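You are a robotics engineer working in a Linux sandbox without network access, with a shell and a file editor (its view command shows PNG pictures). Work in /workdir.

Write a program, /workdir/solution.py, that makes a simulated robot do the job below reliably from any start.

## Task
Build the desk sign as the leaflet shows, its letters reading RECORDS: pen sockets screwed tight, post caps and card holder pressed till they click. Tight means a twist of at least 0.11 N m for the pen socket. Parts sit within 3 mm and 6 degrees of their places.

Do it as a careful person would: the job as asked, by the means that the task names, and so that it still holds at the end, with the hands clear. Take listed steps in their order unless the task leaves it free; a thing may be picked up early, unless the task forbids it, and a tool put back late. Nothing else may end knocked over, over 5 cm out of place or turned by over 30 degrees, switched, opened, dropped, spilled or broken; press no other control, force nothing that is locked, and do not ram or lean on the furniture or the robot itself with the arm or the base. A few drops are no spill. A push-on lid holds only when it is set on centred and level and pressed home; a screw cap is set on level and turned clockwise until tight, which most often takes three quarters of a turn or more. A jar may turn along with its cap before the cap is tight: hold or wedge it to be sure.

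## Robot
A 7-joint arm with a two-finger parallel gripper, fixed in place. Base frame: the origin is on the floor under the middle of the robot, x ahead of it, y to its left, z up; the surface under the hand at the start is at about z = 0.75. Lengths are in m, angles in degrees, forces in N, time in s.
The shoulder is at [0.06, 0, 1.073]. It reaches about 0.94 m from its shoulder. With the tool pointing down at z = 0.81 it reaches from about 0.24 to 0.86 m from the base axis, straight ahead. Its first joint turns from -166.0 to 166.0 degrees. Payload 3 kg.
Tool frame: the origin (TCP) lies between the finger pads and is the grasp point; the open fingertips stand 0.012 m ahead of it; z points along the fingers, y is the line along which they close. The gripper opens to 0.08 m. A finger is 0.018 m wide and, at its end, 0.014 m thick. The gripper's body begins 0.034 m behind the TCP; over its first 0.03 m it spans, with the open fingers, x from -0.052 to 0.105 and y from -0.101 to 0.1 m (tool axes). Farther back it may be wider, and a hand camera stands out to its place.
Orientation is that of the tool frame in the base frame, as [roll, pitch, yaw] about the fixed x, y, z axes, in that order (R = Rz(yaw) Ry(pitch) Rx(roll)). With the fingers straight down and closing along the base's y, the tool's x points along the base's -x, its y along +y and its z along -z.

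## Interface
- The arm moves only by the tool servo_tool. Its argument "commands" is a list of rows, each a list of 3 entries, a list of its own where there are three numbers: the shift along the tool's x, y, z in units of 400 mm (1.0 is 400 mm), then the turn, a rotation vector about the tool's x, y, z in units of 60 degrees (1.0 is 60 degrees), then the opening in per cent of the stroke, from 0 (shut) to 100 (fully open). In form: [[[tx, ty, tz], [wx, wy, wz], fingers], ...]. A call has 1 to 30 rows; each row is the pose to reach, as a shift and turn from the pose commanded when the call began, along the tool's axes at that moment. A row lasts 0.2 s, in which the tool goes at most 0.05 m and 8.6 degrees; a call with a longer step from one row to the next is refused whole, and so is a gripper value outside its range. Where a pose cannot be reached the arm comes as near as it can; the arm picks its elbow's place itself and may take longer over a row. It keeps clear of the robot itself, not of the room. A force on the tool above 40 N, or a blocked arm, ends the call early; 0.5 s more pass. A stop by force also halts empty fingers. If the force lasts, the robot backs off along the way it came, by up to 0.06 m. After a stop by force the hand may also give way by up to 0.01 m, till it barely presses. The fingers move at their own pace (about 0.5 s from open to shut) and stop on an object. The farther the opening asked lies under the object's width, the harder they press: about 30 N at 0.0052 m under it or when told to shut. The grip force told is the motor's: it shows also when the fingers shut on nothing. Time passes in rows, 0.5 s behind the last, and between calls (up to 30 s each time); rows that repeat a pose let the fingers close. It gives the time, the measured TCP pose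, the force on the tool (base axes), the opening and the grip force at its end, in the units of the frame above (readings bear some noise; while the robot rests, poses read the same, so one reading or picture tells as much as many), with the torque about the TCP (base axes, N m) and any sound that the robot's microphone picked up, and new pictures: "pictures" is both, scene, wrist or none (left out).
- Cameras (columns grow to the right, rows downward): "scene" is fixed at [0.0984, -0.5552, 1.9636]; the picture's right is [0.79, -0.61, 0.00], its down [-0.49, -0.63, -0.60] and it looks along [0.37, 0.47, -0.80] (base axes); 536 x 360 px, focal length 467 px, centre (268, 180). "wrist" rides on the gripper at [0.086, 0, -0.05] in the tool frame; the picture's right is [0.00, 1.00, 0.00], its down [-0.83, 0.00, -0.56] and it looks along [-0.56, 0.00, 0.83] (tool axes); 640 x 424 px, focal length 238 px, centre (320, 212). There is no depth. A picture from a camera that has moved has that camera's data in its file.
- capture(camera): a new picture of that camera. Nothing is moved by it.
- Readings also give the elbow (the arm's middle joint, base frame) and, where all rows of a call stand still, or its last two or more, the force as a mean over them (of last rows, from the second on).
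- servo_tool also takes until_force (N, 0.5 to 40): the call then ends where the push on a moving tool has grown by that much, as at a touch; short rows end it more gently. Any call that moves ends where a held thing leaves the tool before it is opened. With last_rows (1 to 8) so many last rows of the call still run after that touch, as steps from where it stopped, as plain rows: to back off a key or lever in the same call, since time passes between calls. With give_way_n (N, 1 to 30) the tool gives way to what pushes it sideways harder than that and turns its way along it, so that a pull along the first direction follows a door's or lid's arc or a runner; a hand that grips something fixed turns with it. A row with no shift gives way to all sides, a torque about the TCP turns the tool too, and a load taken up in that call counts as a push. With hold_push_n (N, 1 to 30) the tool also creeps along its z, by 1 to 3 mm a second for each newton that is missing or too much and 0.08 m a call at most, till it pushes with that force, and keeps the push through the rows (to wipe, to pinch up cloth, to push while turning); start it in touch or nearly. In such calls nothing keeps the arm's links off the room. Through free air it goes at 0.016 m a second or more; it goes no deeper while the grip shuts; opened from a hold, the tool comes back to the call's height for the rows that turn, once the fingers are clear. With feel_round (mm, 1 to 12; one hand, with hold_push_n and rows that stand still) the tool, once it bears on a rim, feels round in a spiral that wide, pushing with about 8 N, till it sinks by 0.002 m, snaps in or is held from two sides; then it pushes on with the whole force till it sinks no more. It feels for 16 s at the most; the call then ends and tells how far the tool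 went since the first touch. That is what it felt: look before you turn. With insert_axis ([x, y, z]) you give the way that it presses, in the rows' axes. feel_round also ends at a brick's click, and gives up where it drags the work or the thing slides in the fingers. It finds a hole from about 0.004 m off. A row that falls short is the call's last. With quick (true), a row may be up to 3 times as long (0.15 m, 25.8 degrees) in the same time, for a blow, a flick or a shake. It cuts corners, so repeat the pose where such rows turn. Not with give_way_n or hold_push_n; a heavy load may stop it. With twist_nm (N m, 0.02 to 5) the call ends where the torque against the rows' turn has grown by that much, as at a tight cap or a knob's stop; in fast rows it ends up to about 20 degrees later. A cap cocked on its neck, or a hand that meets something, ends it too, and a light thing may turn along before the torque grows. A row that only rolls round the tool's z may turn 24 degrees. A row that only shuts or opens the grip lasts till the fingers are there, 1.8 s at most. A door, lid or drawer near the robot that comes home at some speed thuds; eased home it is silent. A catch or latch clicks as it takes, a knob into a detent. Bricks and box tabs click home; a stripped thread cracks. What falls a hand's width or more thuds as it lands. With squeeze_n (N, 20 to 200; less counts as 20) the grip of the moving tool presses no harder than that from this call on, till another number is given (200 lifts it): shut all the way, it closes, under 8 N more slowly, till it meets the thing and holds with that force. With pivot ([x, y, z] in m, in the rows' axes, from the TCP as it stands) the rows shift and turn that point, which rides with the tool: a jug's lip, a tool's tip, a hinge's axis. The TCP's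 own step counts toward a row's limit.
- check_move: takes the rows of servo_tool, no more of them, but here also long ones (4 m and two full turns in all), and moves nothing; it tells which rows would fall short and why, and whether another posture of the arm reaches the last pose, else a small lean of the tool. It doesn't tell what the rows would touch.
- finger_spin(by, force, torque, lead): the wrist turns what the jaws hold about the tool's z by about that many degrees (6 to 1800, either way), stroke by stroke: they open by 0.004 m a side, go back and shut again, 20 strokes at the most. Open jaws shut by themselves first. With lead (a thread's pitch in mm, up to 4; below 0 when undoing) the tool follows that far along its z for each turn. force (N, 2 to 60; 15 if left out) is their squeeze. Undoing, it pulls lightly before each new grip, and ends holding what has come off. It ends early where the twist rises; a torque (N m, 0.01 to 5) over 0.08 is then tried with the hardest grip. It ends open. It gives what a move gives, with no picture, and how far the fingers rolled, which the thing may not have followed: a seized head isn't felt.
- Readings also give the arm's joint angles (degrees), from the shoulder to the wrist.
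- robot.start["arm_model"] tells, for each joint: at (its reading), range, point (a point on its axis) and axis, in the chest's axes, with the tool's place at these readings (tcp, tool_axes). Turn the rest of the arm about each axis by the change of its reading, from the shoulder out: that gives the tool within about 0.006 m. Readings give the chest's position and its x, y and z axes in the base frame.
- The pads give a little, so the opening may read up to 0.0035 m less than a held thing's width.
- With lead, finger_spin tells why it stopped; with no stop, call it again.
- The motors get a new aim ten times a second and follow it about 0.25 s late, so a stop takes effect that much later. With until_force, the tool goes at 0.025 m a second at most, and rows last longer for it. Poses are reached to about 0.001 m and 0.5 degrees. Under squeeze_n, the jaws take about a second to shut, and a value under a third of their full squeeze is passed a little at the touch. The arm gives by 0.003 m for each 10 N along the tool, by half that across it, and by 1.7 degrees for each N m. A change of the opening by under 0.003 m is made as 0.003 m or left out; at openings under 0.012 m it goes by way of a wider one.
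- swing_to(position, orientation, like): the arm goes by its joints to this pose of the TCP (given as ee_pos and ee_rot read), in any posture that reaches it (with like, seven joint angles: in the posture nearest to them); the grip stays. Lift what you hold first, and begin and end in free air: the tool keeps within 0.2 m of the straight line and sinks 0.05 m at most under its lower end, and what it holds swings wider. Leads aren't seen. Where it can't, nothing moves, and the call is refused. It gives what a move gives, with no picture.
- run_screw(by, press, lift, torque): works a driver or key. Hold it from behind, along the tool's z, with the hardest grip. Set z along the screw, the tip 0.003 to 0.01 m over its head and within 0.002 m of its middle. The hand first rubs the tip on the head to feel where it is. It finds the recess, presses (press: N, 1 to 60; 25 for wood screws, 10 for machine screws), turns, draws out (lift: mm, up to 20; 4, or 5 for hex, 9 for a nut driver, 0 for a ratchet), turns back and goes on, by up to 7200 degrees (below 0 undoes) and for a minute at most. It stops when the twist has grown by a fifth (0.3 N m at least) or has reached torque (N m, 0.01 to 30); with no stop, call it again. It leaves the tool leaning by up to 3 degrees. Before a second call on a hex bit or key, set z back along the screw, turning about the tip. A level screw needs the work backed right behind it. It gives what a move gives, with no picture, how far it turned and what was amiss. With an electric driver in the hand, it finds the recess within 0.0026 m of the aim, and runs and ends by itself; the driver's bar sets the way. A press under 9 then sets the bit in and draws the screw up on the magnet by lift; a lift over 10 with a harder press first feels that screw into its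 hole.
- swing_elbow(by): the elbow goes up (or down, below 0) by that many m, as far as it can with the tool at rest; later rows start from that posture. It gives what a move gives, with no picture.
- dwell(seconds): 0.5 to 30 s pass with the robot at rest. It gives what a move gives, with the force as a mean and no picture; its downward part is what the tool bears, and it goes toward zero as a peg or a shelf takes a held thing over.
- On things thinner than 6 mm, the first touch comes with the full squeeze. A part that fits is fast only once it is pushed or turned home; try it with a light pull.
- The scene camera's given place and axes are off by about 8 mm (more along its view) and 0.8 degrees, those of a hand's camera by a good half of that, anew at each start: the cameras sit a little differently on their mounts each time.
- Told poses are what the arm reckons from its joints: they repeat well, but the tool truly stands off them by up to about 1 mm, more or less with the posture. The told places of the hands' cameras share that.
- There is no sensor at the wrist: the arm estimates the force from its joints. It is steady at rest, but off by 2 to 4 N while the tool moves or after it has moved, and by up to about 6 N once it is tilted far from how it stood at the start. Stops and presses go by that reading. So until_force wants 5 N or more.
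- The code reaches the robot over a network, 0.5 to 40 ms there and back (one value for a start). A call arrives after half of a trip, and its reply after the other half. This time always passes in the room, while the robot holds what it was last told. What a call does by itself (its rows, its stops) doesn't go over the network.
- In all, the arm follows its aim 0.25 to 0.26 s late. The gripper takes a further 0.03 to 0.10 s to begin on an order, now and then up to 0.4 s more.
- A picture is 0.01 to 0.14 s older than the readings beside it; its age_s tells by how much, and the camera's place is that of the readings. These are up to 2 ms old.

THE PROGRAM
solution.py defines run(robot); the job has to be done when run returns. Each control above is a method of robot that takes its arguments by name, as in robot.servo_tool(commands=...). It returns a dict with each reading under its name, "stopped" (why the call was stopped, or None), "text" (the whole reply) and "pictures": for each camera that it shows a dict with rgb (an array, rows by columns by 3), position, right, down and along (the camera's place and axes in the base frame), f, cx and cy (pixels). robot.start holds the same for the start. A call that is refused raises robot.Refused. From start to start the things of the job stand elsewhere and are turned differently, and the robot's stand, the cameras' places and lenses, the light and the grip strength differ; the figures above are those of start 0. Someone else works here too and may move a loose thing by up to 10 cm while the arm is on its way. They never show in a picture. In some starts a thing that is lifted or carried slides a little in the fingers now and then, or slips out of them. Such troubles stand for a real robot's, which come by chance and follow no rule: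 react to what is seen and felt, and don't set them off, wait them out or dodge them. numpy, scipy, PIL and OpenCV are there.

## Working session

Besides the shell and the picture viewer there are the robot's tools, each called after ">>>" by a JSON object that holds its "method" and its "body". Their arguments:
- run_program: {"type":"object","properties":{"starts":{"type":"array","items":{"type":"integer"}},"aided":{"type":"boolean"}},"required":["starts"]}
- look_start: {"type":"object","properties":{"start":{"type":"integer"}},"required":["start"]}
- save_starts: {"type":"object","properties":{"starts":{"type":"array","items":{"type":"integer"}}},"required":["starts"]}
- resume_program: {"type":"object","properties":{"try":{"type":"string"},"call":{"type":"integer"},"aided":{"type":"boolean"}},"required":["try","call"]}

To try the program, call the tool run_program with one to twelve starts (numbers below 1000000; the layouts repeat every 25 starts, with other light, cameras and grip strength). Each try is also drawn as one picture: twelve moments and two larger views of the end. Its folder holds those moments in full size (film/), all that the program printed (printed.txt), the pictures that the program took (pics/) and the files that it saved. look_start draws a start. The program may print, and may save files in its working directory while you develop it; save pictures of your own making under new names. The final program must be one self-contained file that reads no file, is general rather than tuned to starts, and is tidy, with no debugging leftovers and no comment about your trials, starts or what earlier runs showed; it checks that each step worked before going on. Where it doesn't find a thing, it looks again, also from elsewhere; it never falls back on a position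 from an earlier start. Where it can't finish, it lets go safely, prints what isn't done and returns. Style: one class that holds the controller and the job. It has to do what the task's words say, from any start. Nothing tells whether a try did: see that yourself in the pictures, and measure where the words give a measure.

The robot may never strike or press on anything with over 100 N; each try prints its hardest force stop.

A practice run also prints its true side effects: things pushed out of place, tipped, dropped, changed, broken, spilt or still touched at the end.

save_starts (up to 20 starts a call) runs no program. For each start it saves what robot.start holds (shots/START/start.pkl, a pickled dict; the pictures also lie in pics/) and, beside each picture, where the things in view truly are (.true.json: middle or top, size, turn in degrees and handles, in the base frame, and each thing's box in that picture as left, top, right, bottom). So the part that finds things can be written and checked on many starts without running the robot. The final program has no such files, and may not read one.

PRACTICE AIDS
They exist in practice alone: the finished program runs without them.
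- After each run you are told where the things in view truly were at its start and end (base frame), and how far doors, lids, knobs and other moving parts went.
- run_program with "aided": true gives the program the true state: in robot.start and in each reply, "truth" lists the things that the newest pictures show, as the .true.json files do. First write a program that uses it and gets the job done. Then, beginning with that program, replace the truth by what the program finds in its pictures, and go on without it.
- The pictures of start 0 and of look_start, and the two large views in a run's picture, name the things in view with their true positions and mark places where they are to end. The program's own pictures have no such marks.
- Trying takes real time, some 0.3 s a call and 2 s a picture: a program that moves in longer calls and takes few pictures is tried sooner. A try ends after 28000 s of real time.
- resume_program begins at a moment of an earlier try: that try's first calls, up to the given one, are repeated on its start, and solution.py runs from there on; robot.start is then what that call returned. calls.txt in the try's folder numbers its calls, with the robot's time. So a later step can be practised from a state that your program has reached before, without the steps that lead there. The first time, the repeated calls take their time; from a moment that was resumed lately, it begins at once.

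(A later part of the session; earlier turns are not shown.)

```bash
cd /workdir && cat src/c_parts.py
```

```text
# ---------------------------------------------------------------- the things
# Sizes are in mm. A thing's frame has its origin under its middle, z up and y to its back.

DESK = 0.75
NO_BOXES = np.zeros((0, 4, 4))
SAME = np.eye(4)[None]


def make_shape(edges, boxes, hides_itself=False, round=False, **more):
    boxes = np.vstack(boxes)
    ends = corners(boxes)
    return Record(edges=np.vstack(edges), boxes=boxes, hides_itself=hides_itself, round=round,
                  centre=(ends.min(0) + ends.max(0)) / 2, size=np.ptp(ends, axis=0), **more)


PLINTH_TOP, TRAY_TOP = 24, 14
SLOTS = [(40 * k, -60) for k in range(-3, 4)]
STUDS = [(76, -6), (130, -6)]
POST_HOLES = [(-89.5, 58), (89.5, 58)]
POT_SEAT, HOLDER_SEAT, INKPOT_SEAT = (-126, -6), (-51, -6), (20, -6)

PLINTH = make_shape(
    [recess(rectangle(27, 17, *slot), 14, 22) for slot in SLOTS]
    + [recess(rectangle(19.4, 19.4, *hole), 8, 22) for hole in POST_HOLES]
    + [recess(outline, 16, 22) for outline in (
        circle(37, *POT_SEAT), rectangle(51, 31.2, *HOLDER_SEAT), rectangle(32, 25.1, *INKPOT_SEAT))],
    [block(320, 160, 0, PLINTH_TOP)] + [block(6, 6, 0, 33, at(*stud)) for stud in STUDS])

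LETTER_TRAY = make_shape([prism(rectangle(260, 240), 0, TRAY_TOP, 4)], [block(260, 240, 0, TRAY_TOP)])
FITTINGS_TRAY = make_shape(
    [LETTER_TRAY.edges, prism(rectangle(109, 29, -65, 85), TRAY_TOP, 32, 4),
     prism(rectangle(109, 29, 70, 85), TRAY_TOP, 50, 4)],
    [LETTER_TRAY.boxes, block(110, 30, 0, 32, at(-65, 85)), block(110, 30, 0, 50, at(70, 85))], True)

SLOPE = turn('x', 52.5)
LEAFLET = make_shape(
    [moved_edges(SLOPE, edge_rows([*a, 4], [*b, 4], UP, UP, HOLLOW, -out, 4))
     for a, b, out, _ in sides(rectangle(425, 320, 0, 162))],
    [box((-214, 214), (0, 335), (-200, 5), SLOPE)])

# Seen from the plinth: the desk, and the room that the hand leaves to what else stands on it.
SURROUNDINGS = np.vstack([
    box((-1500, 1500), (-500, 900), (-100, 0)), box((0, 400), (0, 470), (0, 110), at(494, -55, 0, -5)),
    box((-900, -533), (150, 420), (0, 90)), box((-900, 900), (360, 900), (0, 330))])


def spins(step):
    return np.array([turn('z', angle) for angle in range(0, 360, step)])


def with_flip(poses, height):
    """The poses, and the same with the part end over end."""
    return np.vstack([poses, poses @ at(z=height) @ turn('x', 180)])


def jaw_faces(width, breadth, low, high, heights, frame=np.eye(4), cost=0.0):
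    """Two faces to grip, width apart along the frame's y; the heights are where on them."""
    return Record(width=width * MM, breadth=breadth, low=low, high=high, heights=heights, frame=frame, cost=cost)


def make_part(name, count, colour, edges, boxes, twins, faces, ways=SAME, hides_itself=False, **more):
    """Twins are the turns that leave a part the same; ways are those that only keep its outline."""
    more = {'fill': 0.75, 'squeeze': 200, 'bother': 6, 'labels': ' ', 'prints': [], 'tells': [], **more}
    return make_shape(edges, boxes, hides_itself, len(twins) > 4, name=name, count=count, colour=colour,
                      twins=twins, ways=ways, faces=faces, cache={}, **more)


ACROSS = turn('z', 90)
HOLDER_SECTION = [(-15, 0), (15, 0), (15, 34), (7, 34), (7, 12), (-7, 12), (-7, 34), (-15, 34)]

SOCKET = make_part(
    'pen socket', 2, 'brass', [prism(circle(22), 0, 48)], [drum(22, 0, 48)], spins(15),
    [jaw_faces(22, 8, 0, 48, (8, 16, 24, 32, 40)),
     jaw_faces(48, 16, -8, 8, (0,), at(z=24) @ turn('x', 90), 1.5)], with_flip(SAME, 48))
POST = make_part(
    'post', 2, 'steel', [prism(rectangle(18, 18), 0, 88, 3)], [block(18, 18, 0, 88)], SAME,
    [jaw_faces(18, 18, 0, 88, (10, 27, 44, 61, 78), frame, cost) for frame, cost in ((np.eye(4), 0), (ACROSS, 0.3))],
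    with_flip(spins(90), 88), fill=0.2)
PLATE = make_part(
    'name plate', 1, 'teal', [prism(rectangle(172, 5), 0, 60, 4)], [block(172, 5, 0, 60)], spins(180),
    [jaw_faces(5, 172, 0, 60, (10, 30, 48))], with_flip(SAME, 60), fill=0.4, bother=np.inf)
CAP = make_part(
    'post cap', 2, 'brass', [prism(rectangle(25, 25), 0, 14)], [block(25, 25, 0, 14)], spins(90),
    [jaw_faces(25, 25, 0, 14, (7,))], with_flip(SAME, 14))
HOLDER = make_part(
    'card holder', 1, 'grey', [moved_edges(ACROSS @ turn('x', 90), prism(HOLDER_SECTION, -25, 25))],
    [block(50, 30, 0, 12), box((-25, 25), (-15, -7), (0, 34)), box((-25, 25), (7, 15), (0, 34))], spins(180),
    [jaw_faces(30, 50, 0, 34, (10, 17, 24)), jaw_faces(50, 30, 0, 34, (10, 17), ACROSS, 2.0)],
    hides_itself=True)
INKPOT = make_part(
    'inkpot', 1, 'violet', [prism(rectangle(29, 22.3), 0, 37), prism(circle(21), 37, 53.5)],
    [block(30, 23, 0, 38), drum(21, 38, 54)], spins(180),
    [jaw_faces(23, 28, 0, 37, (12, 20, 28)), jaw_faces(30, 21, 0, 37, (12, 20, 28), ACROSS, 0.3)],
    hides_itself=True, fill=0.3)
POT = make_part(
    'clip pot', 1, 'orange', [prism(circle(35.7), 0, 34)], [drum(36, 0, 34)], spins(15),
    [jaw_faces(36, 8, 0, 34, (10, 17, 24))], with_flip(SAME, 34))
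PACK = make_part(
    'card pack', 1, 'mint', [prism(rectangle(88, 12), 0, 52, 3)], [block(88, 12, 0, 52)], spins(180),
    [jaw_faces(12, 88, 0, 52, (10, 26, 42))], with_flip(SAME, 52), squeeze=20)
LETTER = make_part(
    'letter', 7, 'ivory', [prism(rectangle(25.8, 15.8), 0, 44)], [block(26, 16, 0, 44)], SAME,
    [jaw_faces(16, 26, 0, 44, (7, 14, 22, 30, 37)), jaw_faces(26, 16, 0, 44, (7, 14, 22, 30, 37), ACROSS, 0.3)],
    with_flip(spins(180), 44))
RED_PEN, BLUE_PEN = (make_part(
    f'{colour} pen', 1, colour, [barrel(10, 10, 16, 100), barrel(10, 7.4, 100, 131), mouth(circle(7), 131.5)],
    [drum(10, 0, 132)], spins(15), [jaw_faces(10, 8, 0, 132, (66, 92, 112))], with_flip(SAME, 132), bother=10)
    for colour in ('red', 'blue'))
PARTS = [PLATE, PACK, RED_PEN, BLUE_PEN, POST, INKPOT, POT, SOCKET, CAP, HOLDER, LETTER]

# Where the trays have seats for parts: the tray, the part and its pose in the tray.
BERTHS = ([(0, LETTER, at(x, -85, 8)) for x in (-90, -30, 30, 90)] + [(0, LETTER, at(x, -20, 8)) for x in (-60, 0, 60)]
          + [(0, POST, at(x, 48, 8)) for x in (-95, -40)]
          + [(0, PLATE, at(0, 100, 8)), (1, PACK, at(-65, 85, 18))]
          + [(1, pen, at(x, 85, 18)) for x in (39, 99) for pen in (RED_PEN, BLUE_PEN)])
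```

```bash
cd /workdir && cat src/d_vision.py src/e_arm.py
```

```text
# ---------------------------------------------------------------- pictures

# How far a fit may go from where it starts: shifts (mm) and turns (degrees), by x, y and z.
FREE, FLAT = (5, 5, 5, 10, 10, 10), (5, 5, 0.01, 0.01, 0.01, 10)


def make_view(picture, tool=None, gap=0.0):
    """A picture, as brightness and two hues, with its camera's told pose."""
    axes = np.array([picture['right'], picture['down'], picture['along']]).T
    told = pose(picture['position'], Rotation.from_matrix(axes).as_matrix())
    rgb = cv2.GaussianBlur(picture['rgb'].astype(np.float32), (0, 0), 0.7)
    hues = -np.diff(np.log(rgb + 20), axis=2)
    fingers = NO_BOXES if tool is None else moved_boxes(tool, finger_boxes(gap))
    return Record(rgb=picture['rgb'], image=np.dstack([1.7 * rgb.mean(2), 90 * hues]), told=told, T=told, tool=tool,
                  f=picture['f'], centre=np.array([picture['cx'], picture['cy']]) - 0.5, fingers=fingers,
                  gains=np.ones(3), maps={})


def project(view, points):
    """Pixels of the points; those behind the camera land far outside the picture."""
    c = (points - view.T[:3, 3]) @ view.T[:3, :3]
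    return np.where(c[..., 2:] > 0.01, c[..., :2] / np.maximum(c[..., 2:], 0.01) * view.f + view.centre, -999)


def in_frame(view, pixels, border=3):
    h, w = view.image.shape[:2]
    return ((pixels > border) & (pixels < np.array([w, h]) - 1 - border)).all(-1)


def sample(image, pixels):
    """The image at a two-dimensional array of pixels."""
    return cv2.remap(image, pixels.astype(np.float32), None, cv2.INTER_LINEAR)


def in_sight(view, points, blockers):
    eye = view.T[:3, 3]
    return (in_frame(view, project(view, points)) & ~hidden(eye, points, view.fingers, 0.5 * MM)
            & ~hidden(eye, points, blockers, -0.5 * MM))


def edges_in_view(shape, T, view, blockers, most=None):
    """The shape's edge points that show, with their pixels and normals in the picture.

    Bright is the side of the normal on which an edge is brighter, where that is known, and
    inward the side on which the shape lies, where the edge is part of its outline.
    """
    rows = shape.edges
    sight = place(inverse(T), view.T[:3, 3]) - rows[:, :3]
    facing = ((rows[:, 6:9] * sight).sum(1) > 0).astype(int) + ((rows[:, 9:12] * sight).sum(1) > 0)
    keep = np.flatnonzero((facing >= rows[:, 12]) & (facing <= rows[:, 13]))
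    if most and len(keep) > most:
        keep = keep[np.linspace(0, len(keep) - 1, most).astype(int)]
    X, whole = place(T, rows[keep, :3]), len(keep)
    shows = in_sight(view, X, blockers)
    if shape.hides_itself:
        shows &= ~hidden(view.T[:3, 3], X, moved_boxes(T, shape.boxes), -0.7 * MM)
    rows, facing, X = rows[keep[shows]], facing[keep[shows]], X[shows]
    steps = np.array([0 * X, rows[:, 3:6], rows[:, 14:17], -rows[:, 6:9] - rows[:, 9:12]])
    pixels, along, bright, inward = project(view, X + MM * steps @ T[:3, :3].T)
    normal = unit(along - pixels)[:, ::-1] * [-1, 1]
    bright, inward = (np.sign(((side - pixels) * normal).sum(1)) for side in (bright, inward))
    return Record(X=X, pixels=pixels, normal=normal, bright=bright, inward=inward * (facing == 1),
                  share=len(X) / max(whole, 1))


def seek_edges(view, edges, reach):
    """For each point, how far along its normal the picture has an edge, and how clear it is."""
    steps = np.arange(-reach - 2, reach + 3)
    line = edges.pixels[:, None] + steps[:, None] * edges.normal[:, None]
    aside = edges.normal[:, None, ::-1] * [1, -1]
    before, on, after = (sample(view.image, line + k * aside) for k in (-1, 0, 1))
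    profile = (before + on + after) / 3
    across, along = (profile[:, 2:] - profile[:, :-2]) / 2, (after - before)[:, 2:-2] / 2
    strength = norm(across) * (across[..., 0] * edges.bright[:, None] >= 0)
    left, mid, right = strength[:, :-2], strength[:, 1:-1], strength[:, 2:]
    square = np.maximum(mid ** 2 - 3 * norm(along) ** 2, 0)
    clear = square / (square + 4.0 ** 2) * (mid >= left) * (mid > right)
    best = (clear * mid ** 0.25 * np.exp(-0.5 * (steps[2:-2] / reach) ** 2)).argmax(1)
    left, mid, right, clear = (a[np.arange(len(best)), best] for a in (left, mid, right, clear))
    offset = best - reach + np.clip(0.5 * (right - left) / np.maximum(2 * mid - left - right, 1e-6), -1, 1)
    return offset, clear


def edge_equations(shape, T, view, blockers, reach):
    """Misfits (pixels) of the shape's edges, how each grows as its point moves, and weights."""
    edges = edges_in_view(shape, T, view, blockers, 400)
    if not len(edges.X):
        return edges.X, edges.X, np.zeros(0), np.zeros(0)
    offset, clear = seek_edges(view, edges, reach)
    c = place(inverse(view.T), edges.X)
    rate = view.f / c[:, 2:] * np.c_[edges.normal, -(edges.normal * c[:, :2]).sum(1) / c[:, 2]]
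    return edges.X, rate @ view.T[:3, :3].T, offset, clear / (1 + (offset / (0.35 * reach)) ** 2)


def fit(shape, T, views, blockers, leeway, reaches=(4, 3, 3, 2, 2, 2), axes=np.eye(3)):
    """Moves the pose T till the shape's edges lie on those of the pictures.

    Gives the pose, and the share of the edge points that found their edge.
    """
    hold = np.kron(np.eye(2), axes) / (np.array(leeway) * np.repeat([MM, np.radians(1)], 3))
    hold = np.c_[hold, np.r_[0, 0, 0, 1e4 * shape.round * T[:3, 2]]]
    hold, gone, match = hold @ hold.T, np.zeros(6), 0.0
    for reach in reaches:
        centre = place(T, shape.centre)
        found = [edge_equations(shape, T, view, blockers, reach) for view in views]
        if sum(len(X) for X, _, _, _ in found) < 8:
            return T, 0.0
        X, rate, offset, weight = (np.concatenate(part) for part in zip(*found))
        J = np.c_[rate, np.cross(X - centre, rate)]
        twist = np.linalg.solve(J.T * weight @ J + hold, J.T @ (weight * offset) - hold @ gone)
        T, gone, match = nudged(T, twist, centre), gone + twist, np.mean(np.minimum(1.5 * weight, 1))
    return T, match


def sighted(shape, T, view, blockers, doubt, turning, axes=np.eye(3)):
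    """The pose T as one picture corrects it, and the share of the edges that match.

    A picture tells well in which direction a thing is, but not how far. That is settled by how
    much T is in doubt along each of the axes (mm).
    """
    seen, match = fit(shape, T, [view], blockers, (4, 4, 4, *turning), (5, 4, 3, 2, 2), axes)
    centre, eye = place(seen, shape.centre), view.T[:3, 3]
    off, ray = ((centre - point) @ axes / doubt / MM for point in (place(T, shape.centre), eye))
    return shifted(seen, (eye - centre) * (ray @ off) / (ray @ ray + 0.02 ** -2)), match


def fit_mount(shape, T, views, mount, reaches):
    """Fits the pose of a shape on the desk and the camera's true place on the hand together."""
    freedom = np.eye(12)[:, [0, 1, 5, 6, 7, 8, 9, 10, 11]]
    for reach in reaches:
        H, g = np.diag(np.tile(np.repeat([10 * MM, np.radians(1.0)], 3) ** -2.0, 2)), np.zeros(12)
        for view in views:
            view.T = view.told @ mount
            X, rate, offset, weight = edge_equations(shape, T, view, NO_BOXES, reach)
            own = rate @ view.T[:3, :3]
            J = np.c_[rate, np.cross(X - T[:3, 3], rate), -own, -np.cross(place(inverse(view.T), X), own)]
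            H, g = H + J.T * weight @ J, g + J.T @ (weight * offset)
        twist = freedom @ np.linalg.solve(freedom.T @ H @ freedom, freedom.T @ g)
        T, mount = nudged(T, twist[:6], T[:3, 3]), mount @ nudged(np.eye(4), twist[6:], np.zeros(3))
    for view in views:
        view.T = view.told @ mount
    return T, mount


def ramp(x, low, high):
    return np.clip((x - low) / (high - low), 0, 1)


WOOD = np.array([170.0, 138.0, 94.0])   # the colours are scaled so that the trays have this one
PAINTS = {                              # of log(red / green), log(green / blue) and brightness
    'brass': lambda a, b, y: ramp(b - 1.5 * a, 0.22, 0.42) * ramp(b, 0.35, 0.55) * ramp(a, -0.1, -0.02),
    'orange': lambda a, b, y: ramp(a, 0.52, 0.68) * ramp(b / np.maximum(a, 0.1), 0.4, 0.55),
    'red': lambda a, b, y: ramp(a - b, 0.2, 0.5) * ramp(b, -0.15, -0.03),
    'violet': lambda a, b, y: ramp(a - 2 * b, 0.15, 0.45) * ramp(a + 0.1 * b, 0.02, 0.12) * ramp(b, 0.12, 0),
    'blue': lambda a, b, y: ramp(b, -0.15, -0.35) * ramp(a, 0.25, 0.1),
    'teal': lambda a, b, y: ramp(a, -0.08, -0.22) * ramp(b, -0.3, -0.15),
    'mint': lambda a, b, y: ramp(b - a, 0.15, 0.25) * ramp(a, 0.02, -0.05) * ramp(b, 0.04, 0.12),
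    'ivory': lambda a, b, y: ramp(a + b, 0.45, 0.3) * ramp(b, -0.06, 0.03) * ramp(a, -0.12, -0.05) * ramp(y, 55, 85),
    'grey': lambda a, b, y: ramp(a + b, 0.35, 0.18) * ramp(a + b, -0.45, -0.3) * ramp(y, 40, 65),
    'steel': lambda a, b, y: ramp(a + b, 0.45, 0.25) * ramp(a + b, -0.5, -0.3) * ramp(y, 50, 80)}


def paint(view, colour):
    """At each pixel, how like the colour it is, from 0 to 255."""
    if colour not in view.maps:
        rgb = cv2.GaussianBlur(view.rgb.astype(np.float32), (0, 0), 0.8) * view.gains.astype(np.float32)
        a, b = -np.diff(np.log(rgb + 8), axis=2).transpose(2, 0, 1)
        like = (255 * PAINTS[colour](a, b, rgb.mean(2))).astype(np.uint8)
        view.maps[colour] = cv2.morphologyEx(like, cv2.MORPH_CLOSE, np.ones((5, 5), np.uint8))
    return view.maps[colour]


def edge_field(view):
    """At each pixel, how clear an edge is and its doubled angle, as a vector."""
    if 'edges' not in view.maps:
        gx, gy = (cv2.Sobel(view.image, -1, 1 - k, k, scale=1 / 8) for k in (0, 1))
        xx, yy, xy = (cv2.GaussianBlur((a * b).sum(-1), (0, 0), 0.8) for a, b in ((gx, gx), (gy, gy), (gx, gy)))
        field = np.dstack([xx - yy, 2 * xy]) / (xx + yy + 7.0 ** 2)[..., None]
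        view.maps['edges'] = cv2.GaussianBlur(field, (0, 0), 0.8)
    return view.maps['edges']


def votes(shape, T, views, blockers, shifts, most=70):
    """For each shift of T, how well the shape's edges and its colour meet those of the pictures."""
    total, count = np.zeros(len(shifts)), 0.2 * most
    for view in views:
        edges = edges_in_view(shape, T, view, blockers, most)
        if len(edges.X):
            c = np.float32(place(inverse(view.T), edges.X)) + np.float32(shifts @ view.T[:3, :3])[:, None]
            pixels, (u, v) = c[..., :2] / c[..., 2:] * view.f + view.centre, edges.normal.T
            total += sample(edge_field(view), pixels).reshape(len(shifts), -1) @ np.c_[u * u - v * v, 2 * u * v].ravel()
            count += len(edges.X)
            if hasattr(shape, 'colour'):
                like, step = paint(view, shape.colour), 2.5 * edges.normal
                total += (sample(like, pixels + step) / 255 - sample(like, pixels - step) / 255) @ edges.inward
    return total / count


def grid(half, step, heights=(0,)):
    """Shifts up to half (mm) either way, at some heights."""
    line = np.arange(-int(half / step), int(half / step) + 1) * step
    return np.array(list(itertools.product(line, line, heights))) * MM


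def best_start(shape, poses, views, blockers, shifts, most=70):
    """The one of the poses, shifted, that the pictures vote for, and its vote."""
    tallies = np.array([votes(shape, T, views, blockers, shifts, most) for T in poses])
    k, j = np.unravel_index(tallies.argmax(), tallies.shape)
    return shifted(poses[k], shifts[j]), tallies[k, j]

# ---------------------------------------------------------------- the arm

CAMERA = pose((0.086, 0, -0.05)) @ turn('y', -34.2) @ turn('z', 90)     # on the hand, as told
FINGERTIP, WIDE = 12 * MM, 80 * MM
HAND_BODY = np.vstack([
    box((-22, 22), (-102, 102), (-50, -34)), box((-27, 27), (-102, 102), (-70, -50)),
    box((-33, 33), (-102, 102), (-105, -70)), box((-45, 45), (-92, 92), (-155, -100)),
    box((-53, -20), (-32, 32), (-85, -43)), box((25, 85), (-9, 9), (-92, -58)), box((-17, 17), (-12, 12), (-28, 1), CAMERA)])
SHUT_FINGERS = np.vstack([box((-wide, wide), (0, side * thick), z) for side in (-1, 1)
                          for wide, thick, z in ((9.5, 14.7, (-9, 12.3)), (11, 21, (-21, -9)), (11, 27, (-40, -21)))])


def finger_boxes(gap):
    """The fingers at an opening, or at each of a list of openings."""
    boxes = np.tile(SHUT_FINGERS, np.shape(gap) + (1, 1, 1))
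    boxes[..., 1, 3] += np.multiply.outer(gap, np.sign(SHUT_FINGERS[:, 1, 3])) / 2
    return boxes


def arm_model(start):
    """The joints' axes and the tool's pose at the start readings, in the base frame."""
    model = start['arm_model']
    chest = pose(start['chest position'], Rotation.from_matrix(np.array(start['chest axes']).T).as_matrix())
    tool = pose(model['tcp'], Rotation.from_matrix(np.array(model['tool_axes']).T).as_matrix())
    axes = unit(np.array(model['axis'])) @ chest[:3, :3].T
    return Record(axes=axes, points=place(chest, model['point']), tool=chest @ tool,
                  skews=np.cross(axes[:, None], -np.eye(3)),
                  angles=np.array(model['at']), limits=np.array(model['range']).T)


def forward(arm, q):
    """For a stack of joint angles: the tool's poses, the joints' axes and points on them."""
    R, p = np.tile(np.eye(3), (len(q), 1, 1)), np.zeros((len(q), 3))
    axes, points = [], []
    for angle, axis, K, point in zip(np.radians(q - arm.angles).T, arm.axes, arm.skews, arm.points):
        axes.append(R @ axis)
        points.append(R @ point + p)
        R = R @ (np.eye(3) + np.sin(angle)[:, None, None] * K + (1 - np.cos(angle))[:, None, None] * (K @ K))
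        p = points[-1] - R @ point
    T = np.tile(np.eye(4), (len(q), 1, 1))
    T[:, :3, :3], T[:, :3, 3] = R, p
    return T @ arm.tool, np.stack(axes, 1), np.stack(points, 1)


def follow(arm, q, paths):
    """The joint angles along paths (step, path, 4, 4) with the least joint motion, and the miss."""
    q, trail, miss = np.array(q, float), [], 0.0
    for goals in paths:
        for _ in range(3):
            T, axes, points = forward(arm, q)
            error = np.c_[goals[:, :3, 3] - T[:, :3, 3],
                          0.5 * np.cross(T[:, :3, :3], goals[:, :3, :3], axis=1).sum(2)]
            J = np.concatenate([np.cross(axes, T[:, None, :3, 3] - points), axes], 2)
            step = (J @ np.linalg.solve(J.swapaxes(1, 2) @ J + 1e-4 * np.eye(6), error[..., None]))[..., 0]
            q = q + np.clip(np.degrees(step), -25, 25)
        trail.append(q)
        miss = np.maximum(miss, norm(error))
    return np.array(trail), miss


def joint_room(arm, q):
    """How many degrees the joints are from their ends, and elbow and wrist from being straight."""
    room = np.minimum(q - arm.limits[0], arm.limits[1] - q).min(-1)
    return np.minimum(room, np.minimum(q[..., 3] - 30, q[..., 5] - 6))


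def arm_clearance(arm, q, boxes):
    """The least gap of the forearm and wrist, taken as balls, to the boxes."""
    T, axes, points = forward(arm, q)
    elbow, wrist, along, side = points[:, 3], points[:, 4], axes[:, 4], axes[:, 5]
    housing = [T[:, :3, 3] - back * T[:, :3, 2] for back in (0.16, 0.19, 0.22, 0.245)]
    balls = [(elbow, 0.10), (wrist - 0.33 * along, 0.08), (wrist - 0.25 * along, 0.07), (wrist, 0.058),
             ((wrist + housing[1]) / 2, 0.06)] + [(centre, 0.052) for centre in housing]
    balls += [(wrist + 0.072 * side - back * along, 0.058) for back in (0, 0.06, 0.12, 0.18)]
    centres, radii = zip(*balls)
    return (point_gaps(np.stack(centres, 1), boxes).min(2) - radii).min(1)


def yaw_and_lean(T):
    """A hand pose as the yaw of the upright hand and the turn that then leans it."""
    axis = np.cross(-UP, T[:3, 2])
    lean = unit(axis) * np.arctan2(norm(axis), -T[2, 2])
    yaw = heading(-Rotation.from_rotvec(-lean).apply(T[:3, 0]))
    return yaw, turn('z', -yaw)[:3, :3] @ lean


def blend(A, B, shares, long_way=False):
    """Poses between two poses of the hand: straight in place, even in yaw and in lean."""
    (yaw_a, lean_a), (yaw_b, lean_b) = yaw_and_lean(A), yaw_and_lean(B)
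    swing = wrap(yaw_b - yaw_a)
    swing -= long_way * np.copysign(360, swing)
    shares = np.asarray(shares, float)[:, None]
    R = (Rotation.from_rotvec((yaw_a + shares * swing) * UP, degrees=True)
         * Rotation.from_rotvec(lean_a + shares * (lean_b - lean_a)) * Rotation.from_rotvec([0, np.pi, 0]))
    out = np.tile(np.eye(4), (len(shares), 1, 1))
    out[:, :3, :3], out[:, :3, 3] = R.as_matrix(), A[:3, 3] + shares * (B[:3, 3] - A[:3, 3])
    return out


def waypoints(A, B, long_way=False, stride=0.035, swing=7.0):
    """The poses from A (left out) to B, at most stride and swing apart."""
    rough = blend(A, B, np.linspace(0, 1, 9), long_way)
    angle = 8 * max(norm(turn_between(a, b)) for a, b in zip(rough, rough[1:]))
    count = max(1, int(np.ceil(max(norm(B[:3, 3] - A[:3, 3]) / stride, angle / swing))))
    return blend(A, B, np.arange(1, count + 1) / count, long_way)


def postures(arm, tools):
    """Joint angles for each tool pose with the elbow up, and how much room the joints have."""
    paths, seeds = [], []
    for T in tools:
        bearing = heading(T[:3, 3] - arm.points[0])
        yaw = bearing + np.clip(wrap(yaw_and_lean(T)[0] - bearing - 45), -160, 160) + 45
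        seeds.append([bearing, 25, 0, 120, 0, 35, bearing - yaw])
        paths.append(blend(hand(T[:3, 3], yaw), T, [0, 0, 0.2, 0.4, 0.6, 0.8, 1, 1]))
    paths = np.array(paths).swapaxes(0, 1)
    q = follow(arm, seeds, paths[:-1])[0][-1]
    trail, miss = follow(arm, q, paths[-1:])
    return trail[-1], np.where(miss < 0.002, joint_room(arm, trail[-1]), -99)
```

```bash
cd /workdir && cat src/f_find.py src/g_read.py
```

```text
# ---------------------------------------------------------------- finding the parts

SIDES = np.array([np.eye(4), *(turn(axis, a) for axis in 'xy' for a in (90, -90)), turn('x', 180)])


def make_thing(kind, T, score=1.0):
    return Record(kind=kind, T=T, score=score, home=False, in_hand=None,
                  evidence=np.zeros((len(kind.ways), len(kind.labels))) if kind in PARTS else None)


def boxes_of(*things):
    return np.vstack([NO_BOXES] + [moved_boxes(thing.T, thing.kind.boxes) for thing in things])


def middle(thing):
    return place(thing.T, thing.kind.centre)


def spun(T, centre, axis, angle):
    return nudged(T, np.r_[0, 0, 0, np.radians(angle) * np.asarray(axis)], centre)


def set_down(kind, T, point):
    """The pose with the axes of T that has the part's underside over the point."""
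    T = pose(R=T[:3, :3])
    low = corners(moved_boxes(T, kind.boxes))[:, 2].min()
    return shifted(T, point - [*place(T, kind.centre)[:2], low])


def plinth_site(picture):
    """Roughly where the dark plinth lies between its two wooden trays, by the room's camera."""
    view, line = make_view(picture), np.arange(-1.1, 1.105, 0.01)
    X = np.stack(np.meshgrid(0.3 + line, line, [DESK + 0.015], indexing='ij'), -1)[:, :, 0]
    colours = sample(view.rgb, project(view, X)).astype(np.float32)
    warm = colours[..., 0] - colours[..., 2]
    warm = ramp(warm / np.percentile(warm[colours.any(-1)], 97), 0.2, 0.5).astype(np.float32)
    near, sites = grid(500, 10).reshape(101, 101, 3), []
    for yaw in range(-180, 180, 3):
        u, v, _ = place(turn('z', -yaw), near / MM).transpose(2, 0, 1)
        kernel = 0
        for left, right, front, back, weight in ((-440, -210, -95, 130, 1), (205, 445, -95, 130, 1), (-155, 155, -80, 75, -1),
                                                 (-450, 450, -200, -120, -1), (-520, -460, -100, 130, -0.3)):
            area = (u > left) & (u < right) & (v > front) & (v < back)
            kernel = kernel + weight * area / area.sum()
        vote = cv2.filter2D(warm, -1, kernel, borderType=cv2.BORDER_CONSTANT) - 9 * (X @ turn('z', yaw)[:3, 1] < 0.2)
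        sites.append((vote.max(), yaw, X.reshape(-1, 3)[vote.argmax()]))
    _, yaw, point = max(sites, key=lambda site: site[0])
    return pose([*point[:2], DESK]) @ turn('z', yaw)


def rests(kind):
    """For each side that a part can lie on, its turns that look different."""
    if 'rests' not in kind.cache:
        groups, seen, alike = [], np.zeros((0, 3, 3)), np.vstack(kind.ways[:, None] @ kind.twins)
        for side in SIDES:
            group = []
            for T in spins(10) @ side:
                if not (np.einsum('ij,nij->n', T[:3, :3], seen) > 2.98).any():
                    group.append(T)
                    seen = np.vstack([seen, (T @ alike)[:, :3, :3]])
            groups += [group] * bool(group)
        kind.cache['rests'] = groups
    return kind.cache['rests']


def best_views(views, kind, T, blockers, count):
    """The nearest of the views that show most of a part."""
    centre = place(T, kind.centre)
    views = [view for view in views if in_frame(view, project(view, centre))]
    worth = [edges_in_view(kind, T, view, blockers, 40).share ** 2 / norm(view.T[:3, 3] - centre) for view in views]
    return [views[k] for k in np.argsort(worth)[::-1][:count] if worth[k] > 0.2 * max(worth)]


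def likeness(kind, T, views, blockers):
    """How much the pictures look like the part at that pose, from 0 to 1."""
    match, fill, halo = [], [], []
    for view in views:
        edges = edges_in_view(kind, T, view, blockers, 200)
        if len(edges.X):
            offset, clear = seek_edges(view, edges, 2)
            like, rim = paint(view, kind.colour), edges.inward != 0
            inner = project(view, 0.65 * edges.X + 0.35 * place(T, kind.centre))
            outer = edges.pixels - 4 * edges.inward[:, None] * edges.normal
            match.extend(np.minimum(1.5 * clear / (1 + (offset / 0.9) ** 2), 1))
            fill.extend(sample(like, inner[None])[0] / 255)
            halo.extend(sample(like, outer[None])[0][rim] / 255)
    if len(halo) < 12:
        return 0.0
    return np.mean(match) * min(np.mean(fill) / kind.fill, 1) * (1 - 0.7 * np.mean(halo))


def refined(kind, T, views, blockers):
    """The part fitted to the views: leaning as it does in T, unless it plainly doesn't."""
    level = fit(kind, T, views, blockers, FLAT, (3, 3, 2, 2))[0]
    free = fit(kind, level, views, blockers, FREE, (3, 3, 3, 2, 2))[0]
    level, free = (make_thing(kind, U, likeness(kind, U, views, blockers)) for U in (level, free))
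    return free if free.score > 1.15 * level.score else level


def colour_spots(kind, points, views, blockers):
    """The points, laid out as a grid, at which the views agree on a patch of the part's colour."""
    total, weight = np.zeros(points.shape[:2]), np.zeros(points.shape[:2]) + 3
    for view in views:
        pixels = project(view, points)
        shows = in_frame(view, pixels) & (norm(points - view.T[:3, 3]) < 0.5)
        if shows.any():
            shows[shows] = in_sight(view, points[shows], blockers)
            near = shows * norm(points - view.T[:3, 3]) ** -2.0
            total, weight = total + near * sample(paint(view, kind.colour), pixels) / 255, weight + near
    agreed = cv2.GaussianBlur(total / weight, (0, 0), 1.5) / kind.fill
    agreed -= cv2.GaussianBlur(agreed, (0, 0), 10)
    peaks = (agreed >= cv2.dilate(agreed, np.ones((7, 7)))) & (agreed > 0.15)
    return points[peaks][np.argsort(-agreed[peaks])], np.sort(agreed[peaks])[::-1]


def guess_at(kind, spot, levels, views, blockers):
    """The likeliest poses of a part that rests near the spot on one of the levels."""
    views = best_views(views, kind, set_down(kind, np.eye(4), np.r_[spot[:2], max(levels)]), blockers, 4)
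    shifts = grid(min(max(kind.size) / MM / 2, 20), 2, (np.array(levels) - levels[0]) / MM)
    starts = [best_start(kind, [set_down(kind, T, np.r_[spot[:2], levels[0]]) for T in group], views, blockers, shifts)
              for group in rests(kind)]
    top = max(vote for _, vote in starts)
    return [refined(kind, T, views, blockers) for T, vote in starts if vote > max(0.8 * top, 0.15)]


def guess_leaning(kind, centre, views, blockers):
    """The likeliest poses of a part that has its middle near the centre and may lean any way."""
    views = best_views(views, kind, pose(centre - kind.centre), blockers, 3)
    starts, shifts = [], grid(12, 3, range(-12, 13, 3))
    for group, lean in itertools.product(rests(kind), (20, 40)):
        turns = [way @ turn('x', lean) @ way.T @ T for T in group[::2] for way in spins(45)]
        poses = [shifted(T, centre - place(T, kind.centre)) for T in turns]
        starts.append(best_start(kind, poses, views, blockers, shifts, 40))
    starts.sort(key=lambda start: -start[1])
    return [refined(kind, fit(kind, T, views, blockers, FREE, (6, 5, 4, 4))[0], views, blockers) for T, _ in starts[:4]]


def overlap(a, b):
    """Whether two things would be in one another."""
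    if norm(middle(a) - middle(b)) > (norm(a.kind.size) + norm(b.kind.size)) / 2:
        return False
    return clearance(boxes_of(a)[None], boxes_of(b), 0)[0] < -4 * MM

# ---------------------------------------------------------------- reading the parts
# A part's outline leaves open which way round it is. Its print and its holes tell that.

WORD = 'RECORDS'
DOT = 0.5       # mm between the points at which a printed face is looked up


def inks(drawing, cell):
    """The patches of ink that a drawing shows side by side, its cells so many mm wide."""
    patches = zip(*(line.split() for line in drawing.strip().splitlines()))
    patches = [np.float32([['.:+#'.index(c) for c in row] for row in patch]) for patch in patches]
    return [cv2.resize(patch, None, fx=cell / DOT, fy=cell / DOT) for patch in patches]


LETTER.labels = 'RECODS'
LETTER.prints = [(at(0, -7.9, 26) @ turn('x', 90), inks("""
    .#####+:...... ..:++++++#+... ......:+++:... .....:++:..... .++++++::..... .....::+:.....
    .#######+..... ..:########... ....:#######:. ...:######:... :########+.... ....+#####:...
    .###::###:.... ..:##++++++... ...+####+###+. ..+###++###:.. :###++#####... ...+######+...
    .##+...##+.... ..:##:........ ..+##+....:++. ..##+....##+.. :##.....+##+.. ...##+..:++...
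    .##+...##+.... ..+##......... .:##+......... .+#+......##:. :##......+##.. ...##:........
    .##+..:##+.... ..+##:........ .+#+.......... .##:......+#+. :##.......##:. ...###:.......
    .###+####..... ..+###++++:... .##+.......... .##.......:#+. :##.......+#+. ...:###+......
    .#######:..... ..:#######+... .##:.......... :##.......:#+. :##.......+#+. ....+####:....
    .###+###+..... ..+###++++:... .##:.......... .##.......:#+. :##.......+#+. .....:####....
    .##+..###:.... ..+##:........ .##+.......... .##:......+#+. :##.......##:. .......+##+...
    .##+..:###.... ..:##......... .+##.......... .+#+......##:. :##......:##.. ........+##...
    .##+...:##+... ..:##:........ ..###......:+. .:##:....+##.. :##.....:##+.. ..:#....+##...
    .##+....+##:.. ..+##+::::+... ..:###+:::+##. ..+###++###:.. :##+:++####... ..:##:::##+...
    .##+.....###.. ..+########:.. ...:########+. ...+######:... :########+.... ..:#######:...
    .++:.....:++:. ..:########... ....:++###+:.. ....:+#++:.... :######+:..... ...:+####:....
    .............. .............. .............. .............. .............. ..............
    """, 1.6)), (at(0, 0, 44), inks("""
    ..:::+:... ...:::::.. ....:::... ...:++:... ..:::::... ...::::...
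    .:######:. ..+#####:. ..:####+.. ..+####+.. .+#####+.. ..+####+..
    .:######+. ..+#####:. ..######+. .:######:. .+######:. .:######:.
    .:##:.+##. ..+##+::.. .:##+:###. .+##.:##+. .+##..##+. .:##::##+.
    .:##..:##. ..+##..... .:##..+##. .+#+..+#+. .+#+..##+. .+##..:+:.
    .:##..+##. ..+##..... .:##..+##. .+#+..+#+. .+#+..+#+. .:##:.....
    .:##+:##+. ..+##:.... .:##..:+:. .+#+..+#+. .+#+..+#+. ..###:....
    .:######:. ..+####+.. .:##...... .+#+..+#+. .+#+..+#+. ..:###:...
    .:######.. ..+#####.. .:##...... .+#+..+#+. .+#+..+#+. ...:###:..
    .:##+:##+. ..+##++:.. .:##...... .+#+..+#+. .+#+..+#+. ....:###..
    .:##..+#+. ..+##..... .:##..:#+. .+#+..+#+. .+#+..+#+. .....:##+.
    .:##..+#+. ..+#+..... .:##..+##. .+#+..+#+. .+#+..+#+. .:#+..##+.
    .:##..+#+. ..+#+..... .:##..+##. .+##..##+. .+#+..+#+. .+##..+#+.
    .:##..+#+. ..+##:.... .:##+:###. .+##::##+. .+##..##+. .:##::##+.
    .:##:.+##. ..+#####:. ..######+. .:######:. .+######:. .:######:.
    .:##:.+##. ..+#####:. ..:#####.. ..:####:.. .+#####+.. ..+####+..
    ..++..:+:. ...++++:.. ....:+:... ....::.... .:++++:... ....:::...
    """, 0.75))]
PACK.prints = [(side @ at(0, -6, 40) @ turn('x', 90), inks("""
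    ....................................
    .+#++:#.#...+#++:...++++.+:.:#:+#++.
    .+:..:#.#...++.....++..+:+:.:#..#...
    .+#++:#.#...+###:..++..+++:.:#..#...
    .#+:::#.#...++.....++..#:++.:+..#...
    .#:..:#.###++##++...+##+.:#+#:..#...
    ..........:...::.....:.....:........
    """, 2.0)) for side in spins(180)]

GROOVED = np.array([1.0, 0.0, 0.0])
for kind, marks in (
        (SOCKET, [mouth(circle(17), 48), mouth(circle(5), 0, -UP)]),
        (CAP, [mouth(rectangle(19, 19), 0, -UP)]), (POT, [mouth(circle(30.2), 34)]),
        (POST, [mouth(rectangle(6, 6, 6), 88), edge_rows([9, -9, 16], [9, 9, 16], GROOVED, GROOVED, HOLLOW),
                np.vstack([edge_rows([9, y, 16], [9, y, 88], GROOVED, GROOVED, HOLLOW) for y in (-3, 3)])])):
    kind.tells = [make_shape([rows], [kind.boxes]) for rows in marks]


def sharpened(image, blur):
    return cv2.GaussianBlur(image, (0, 0), blur) - cv2.GaussianBlur(image, (0, 0), 2.0 / DOT)


def print_evidence(view, frame, patches, blockers):
    """For each patch of ink, how much a face in the picture speaks for it or against it."""
    sight = view.T[:3, 3] - frame[:3, 3]
    pixel, facing = norm(sight) / view.f / MM, unit(sight) @ frame[:3, 2]
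    rows, columns = np.array(patches[0].shape) + 4
    x, y = np.meshgrid(np.arange(columns) - columns / 2 + 0.5, rows / 2 - 0.5 - np.arange(rows))
    X = place(frame, np.dstack([x, y, 0 * x]) * DOT * MM)
    if facing < 0.2 or in_sight(view, X[2::5, 2::5].reshape(-1, 3), blockers).mean() < 0.9:
        return np.zeros(len(patches))
    seen = sample(view.rgb, project(view, X)).mean(2).astype(np.float32)
    seen = sharpened(-seen / (np.percentile(seen, 80) + 1), 0.5)
    blur = min(0.5 * pixel / np.sqrt(facing), 1.5) / DOT
    agreed = [cv2.matchTemplate(seen, sharpened(np.pad(patch, 2), blur)[2:-2, 2:-2], cv2.TM_CCOEFF_NORMED).max()
              for patch in patches]
    agreed = np.maximum(agreed, 0) ** 2 * seen.var() / (seen.var() + 0.015 ** 2)
    return min(facing / pixel ** 2, 1) * (-np.log(1.02 - agreed) - 0.4)


def hole_evidence(view, tells, T, blockers):
    """How much the picture speaks for the rims of a part's holes, or against them."""
    edges = edges_in_view(tells, T, view, blockers)
    if len(edges.X) < 8:
        return 0.0
    sight = view.T[:3, 3] - edges.X.mean(0)
    pixel, facing = norm(sight) / view.f / MM, unit(sight) @ T[:3, :3] @ tells.edges[0, 6:9]
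    offset, clear = seek_edges(view, edges, 2)
    return 2 * edges.share * min(facing / pixel, 1) ** 2 * (np.mean(clear / (1 + (offset / 1.5) ** 2)) - 0.4)


def read(thing, view, blockers):
    """Adds what a picture says for each way round that a thing may be, and for each of its labels."""
    kind, more = thing.kind, np.zeros((len(thing.kind.ways), len(thing.kind.labels)))
    for row, T in zip(more, thing.T @ kind.ways):
        for frame, patches in kind.prints:
            row += print_evidence(view, T @ frame, patches, blockers)
        for tells in kind.tells:
            row += hole_evidence(view, tells, T, blockers)
    thing.evidence = thing.evidence + more


def turn_right_way(thing, label=' '):
    """Gives a thing the pose that its evidence favours; tells how sure that is and whether it changed."""
    ways, column = thing.kind.ways, thing.evidence[:, thing.kind.labels.index(label)]
    best, lead = column.argmax(), np.diff(np.sort(np.r_[-9, column]))[-1]
    alike = np.einsum('aij,btij->abt', (ways[best] @ ways)[:, :3, :3], (ways[:, None] @ thing.kind.twins)[..., :3, :3])
    thing.T, thing.evidence = thing.T @ ways[best], thing.evidence[alike.max(2).argmax(1)]
    return lead, best != 0
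```

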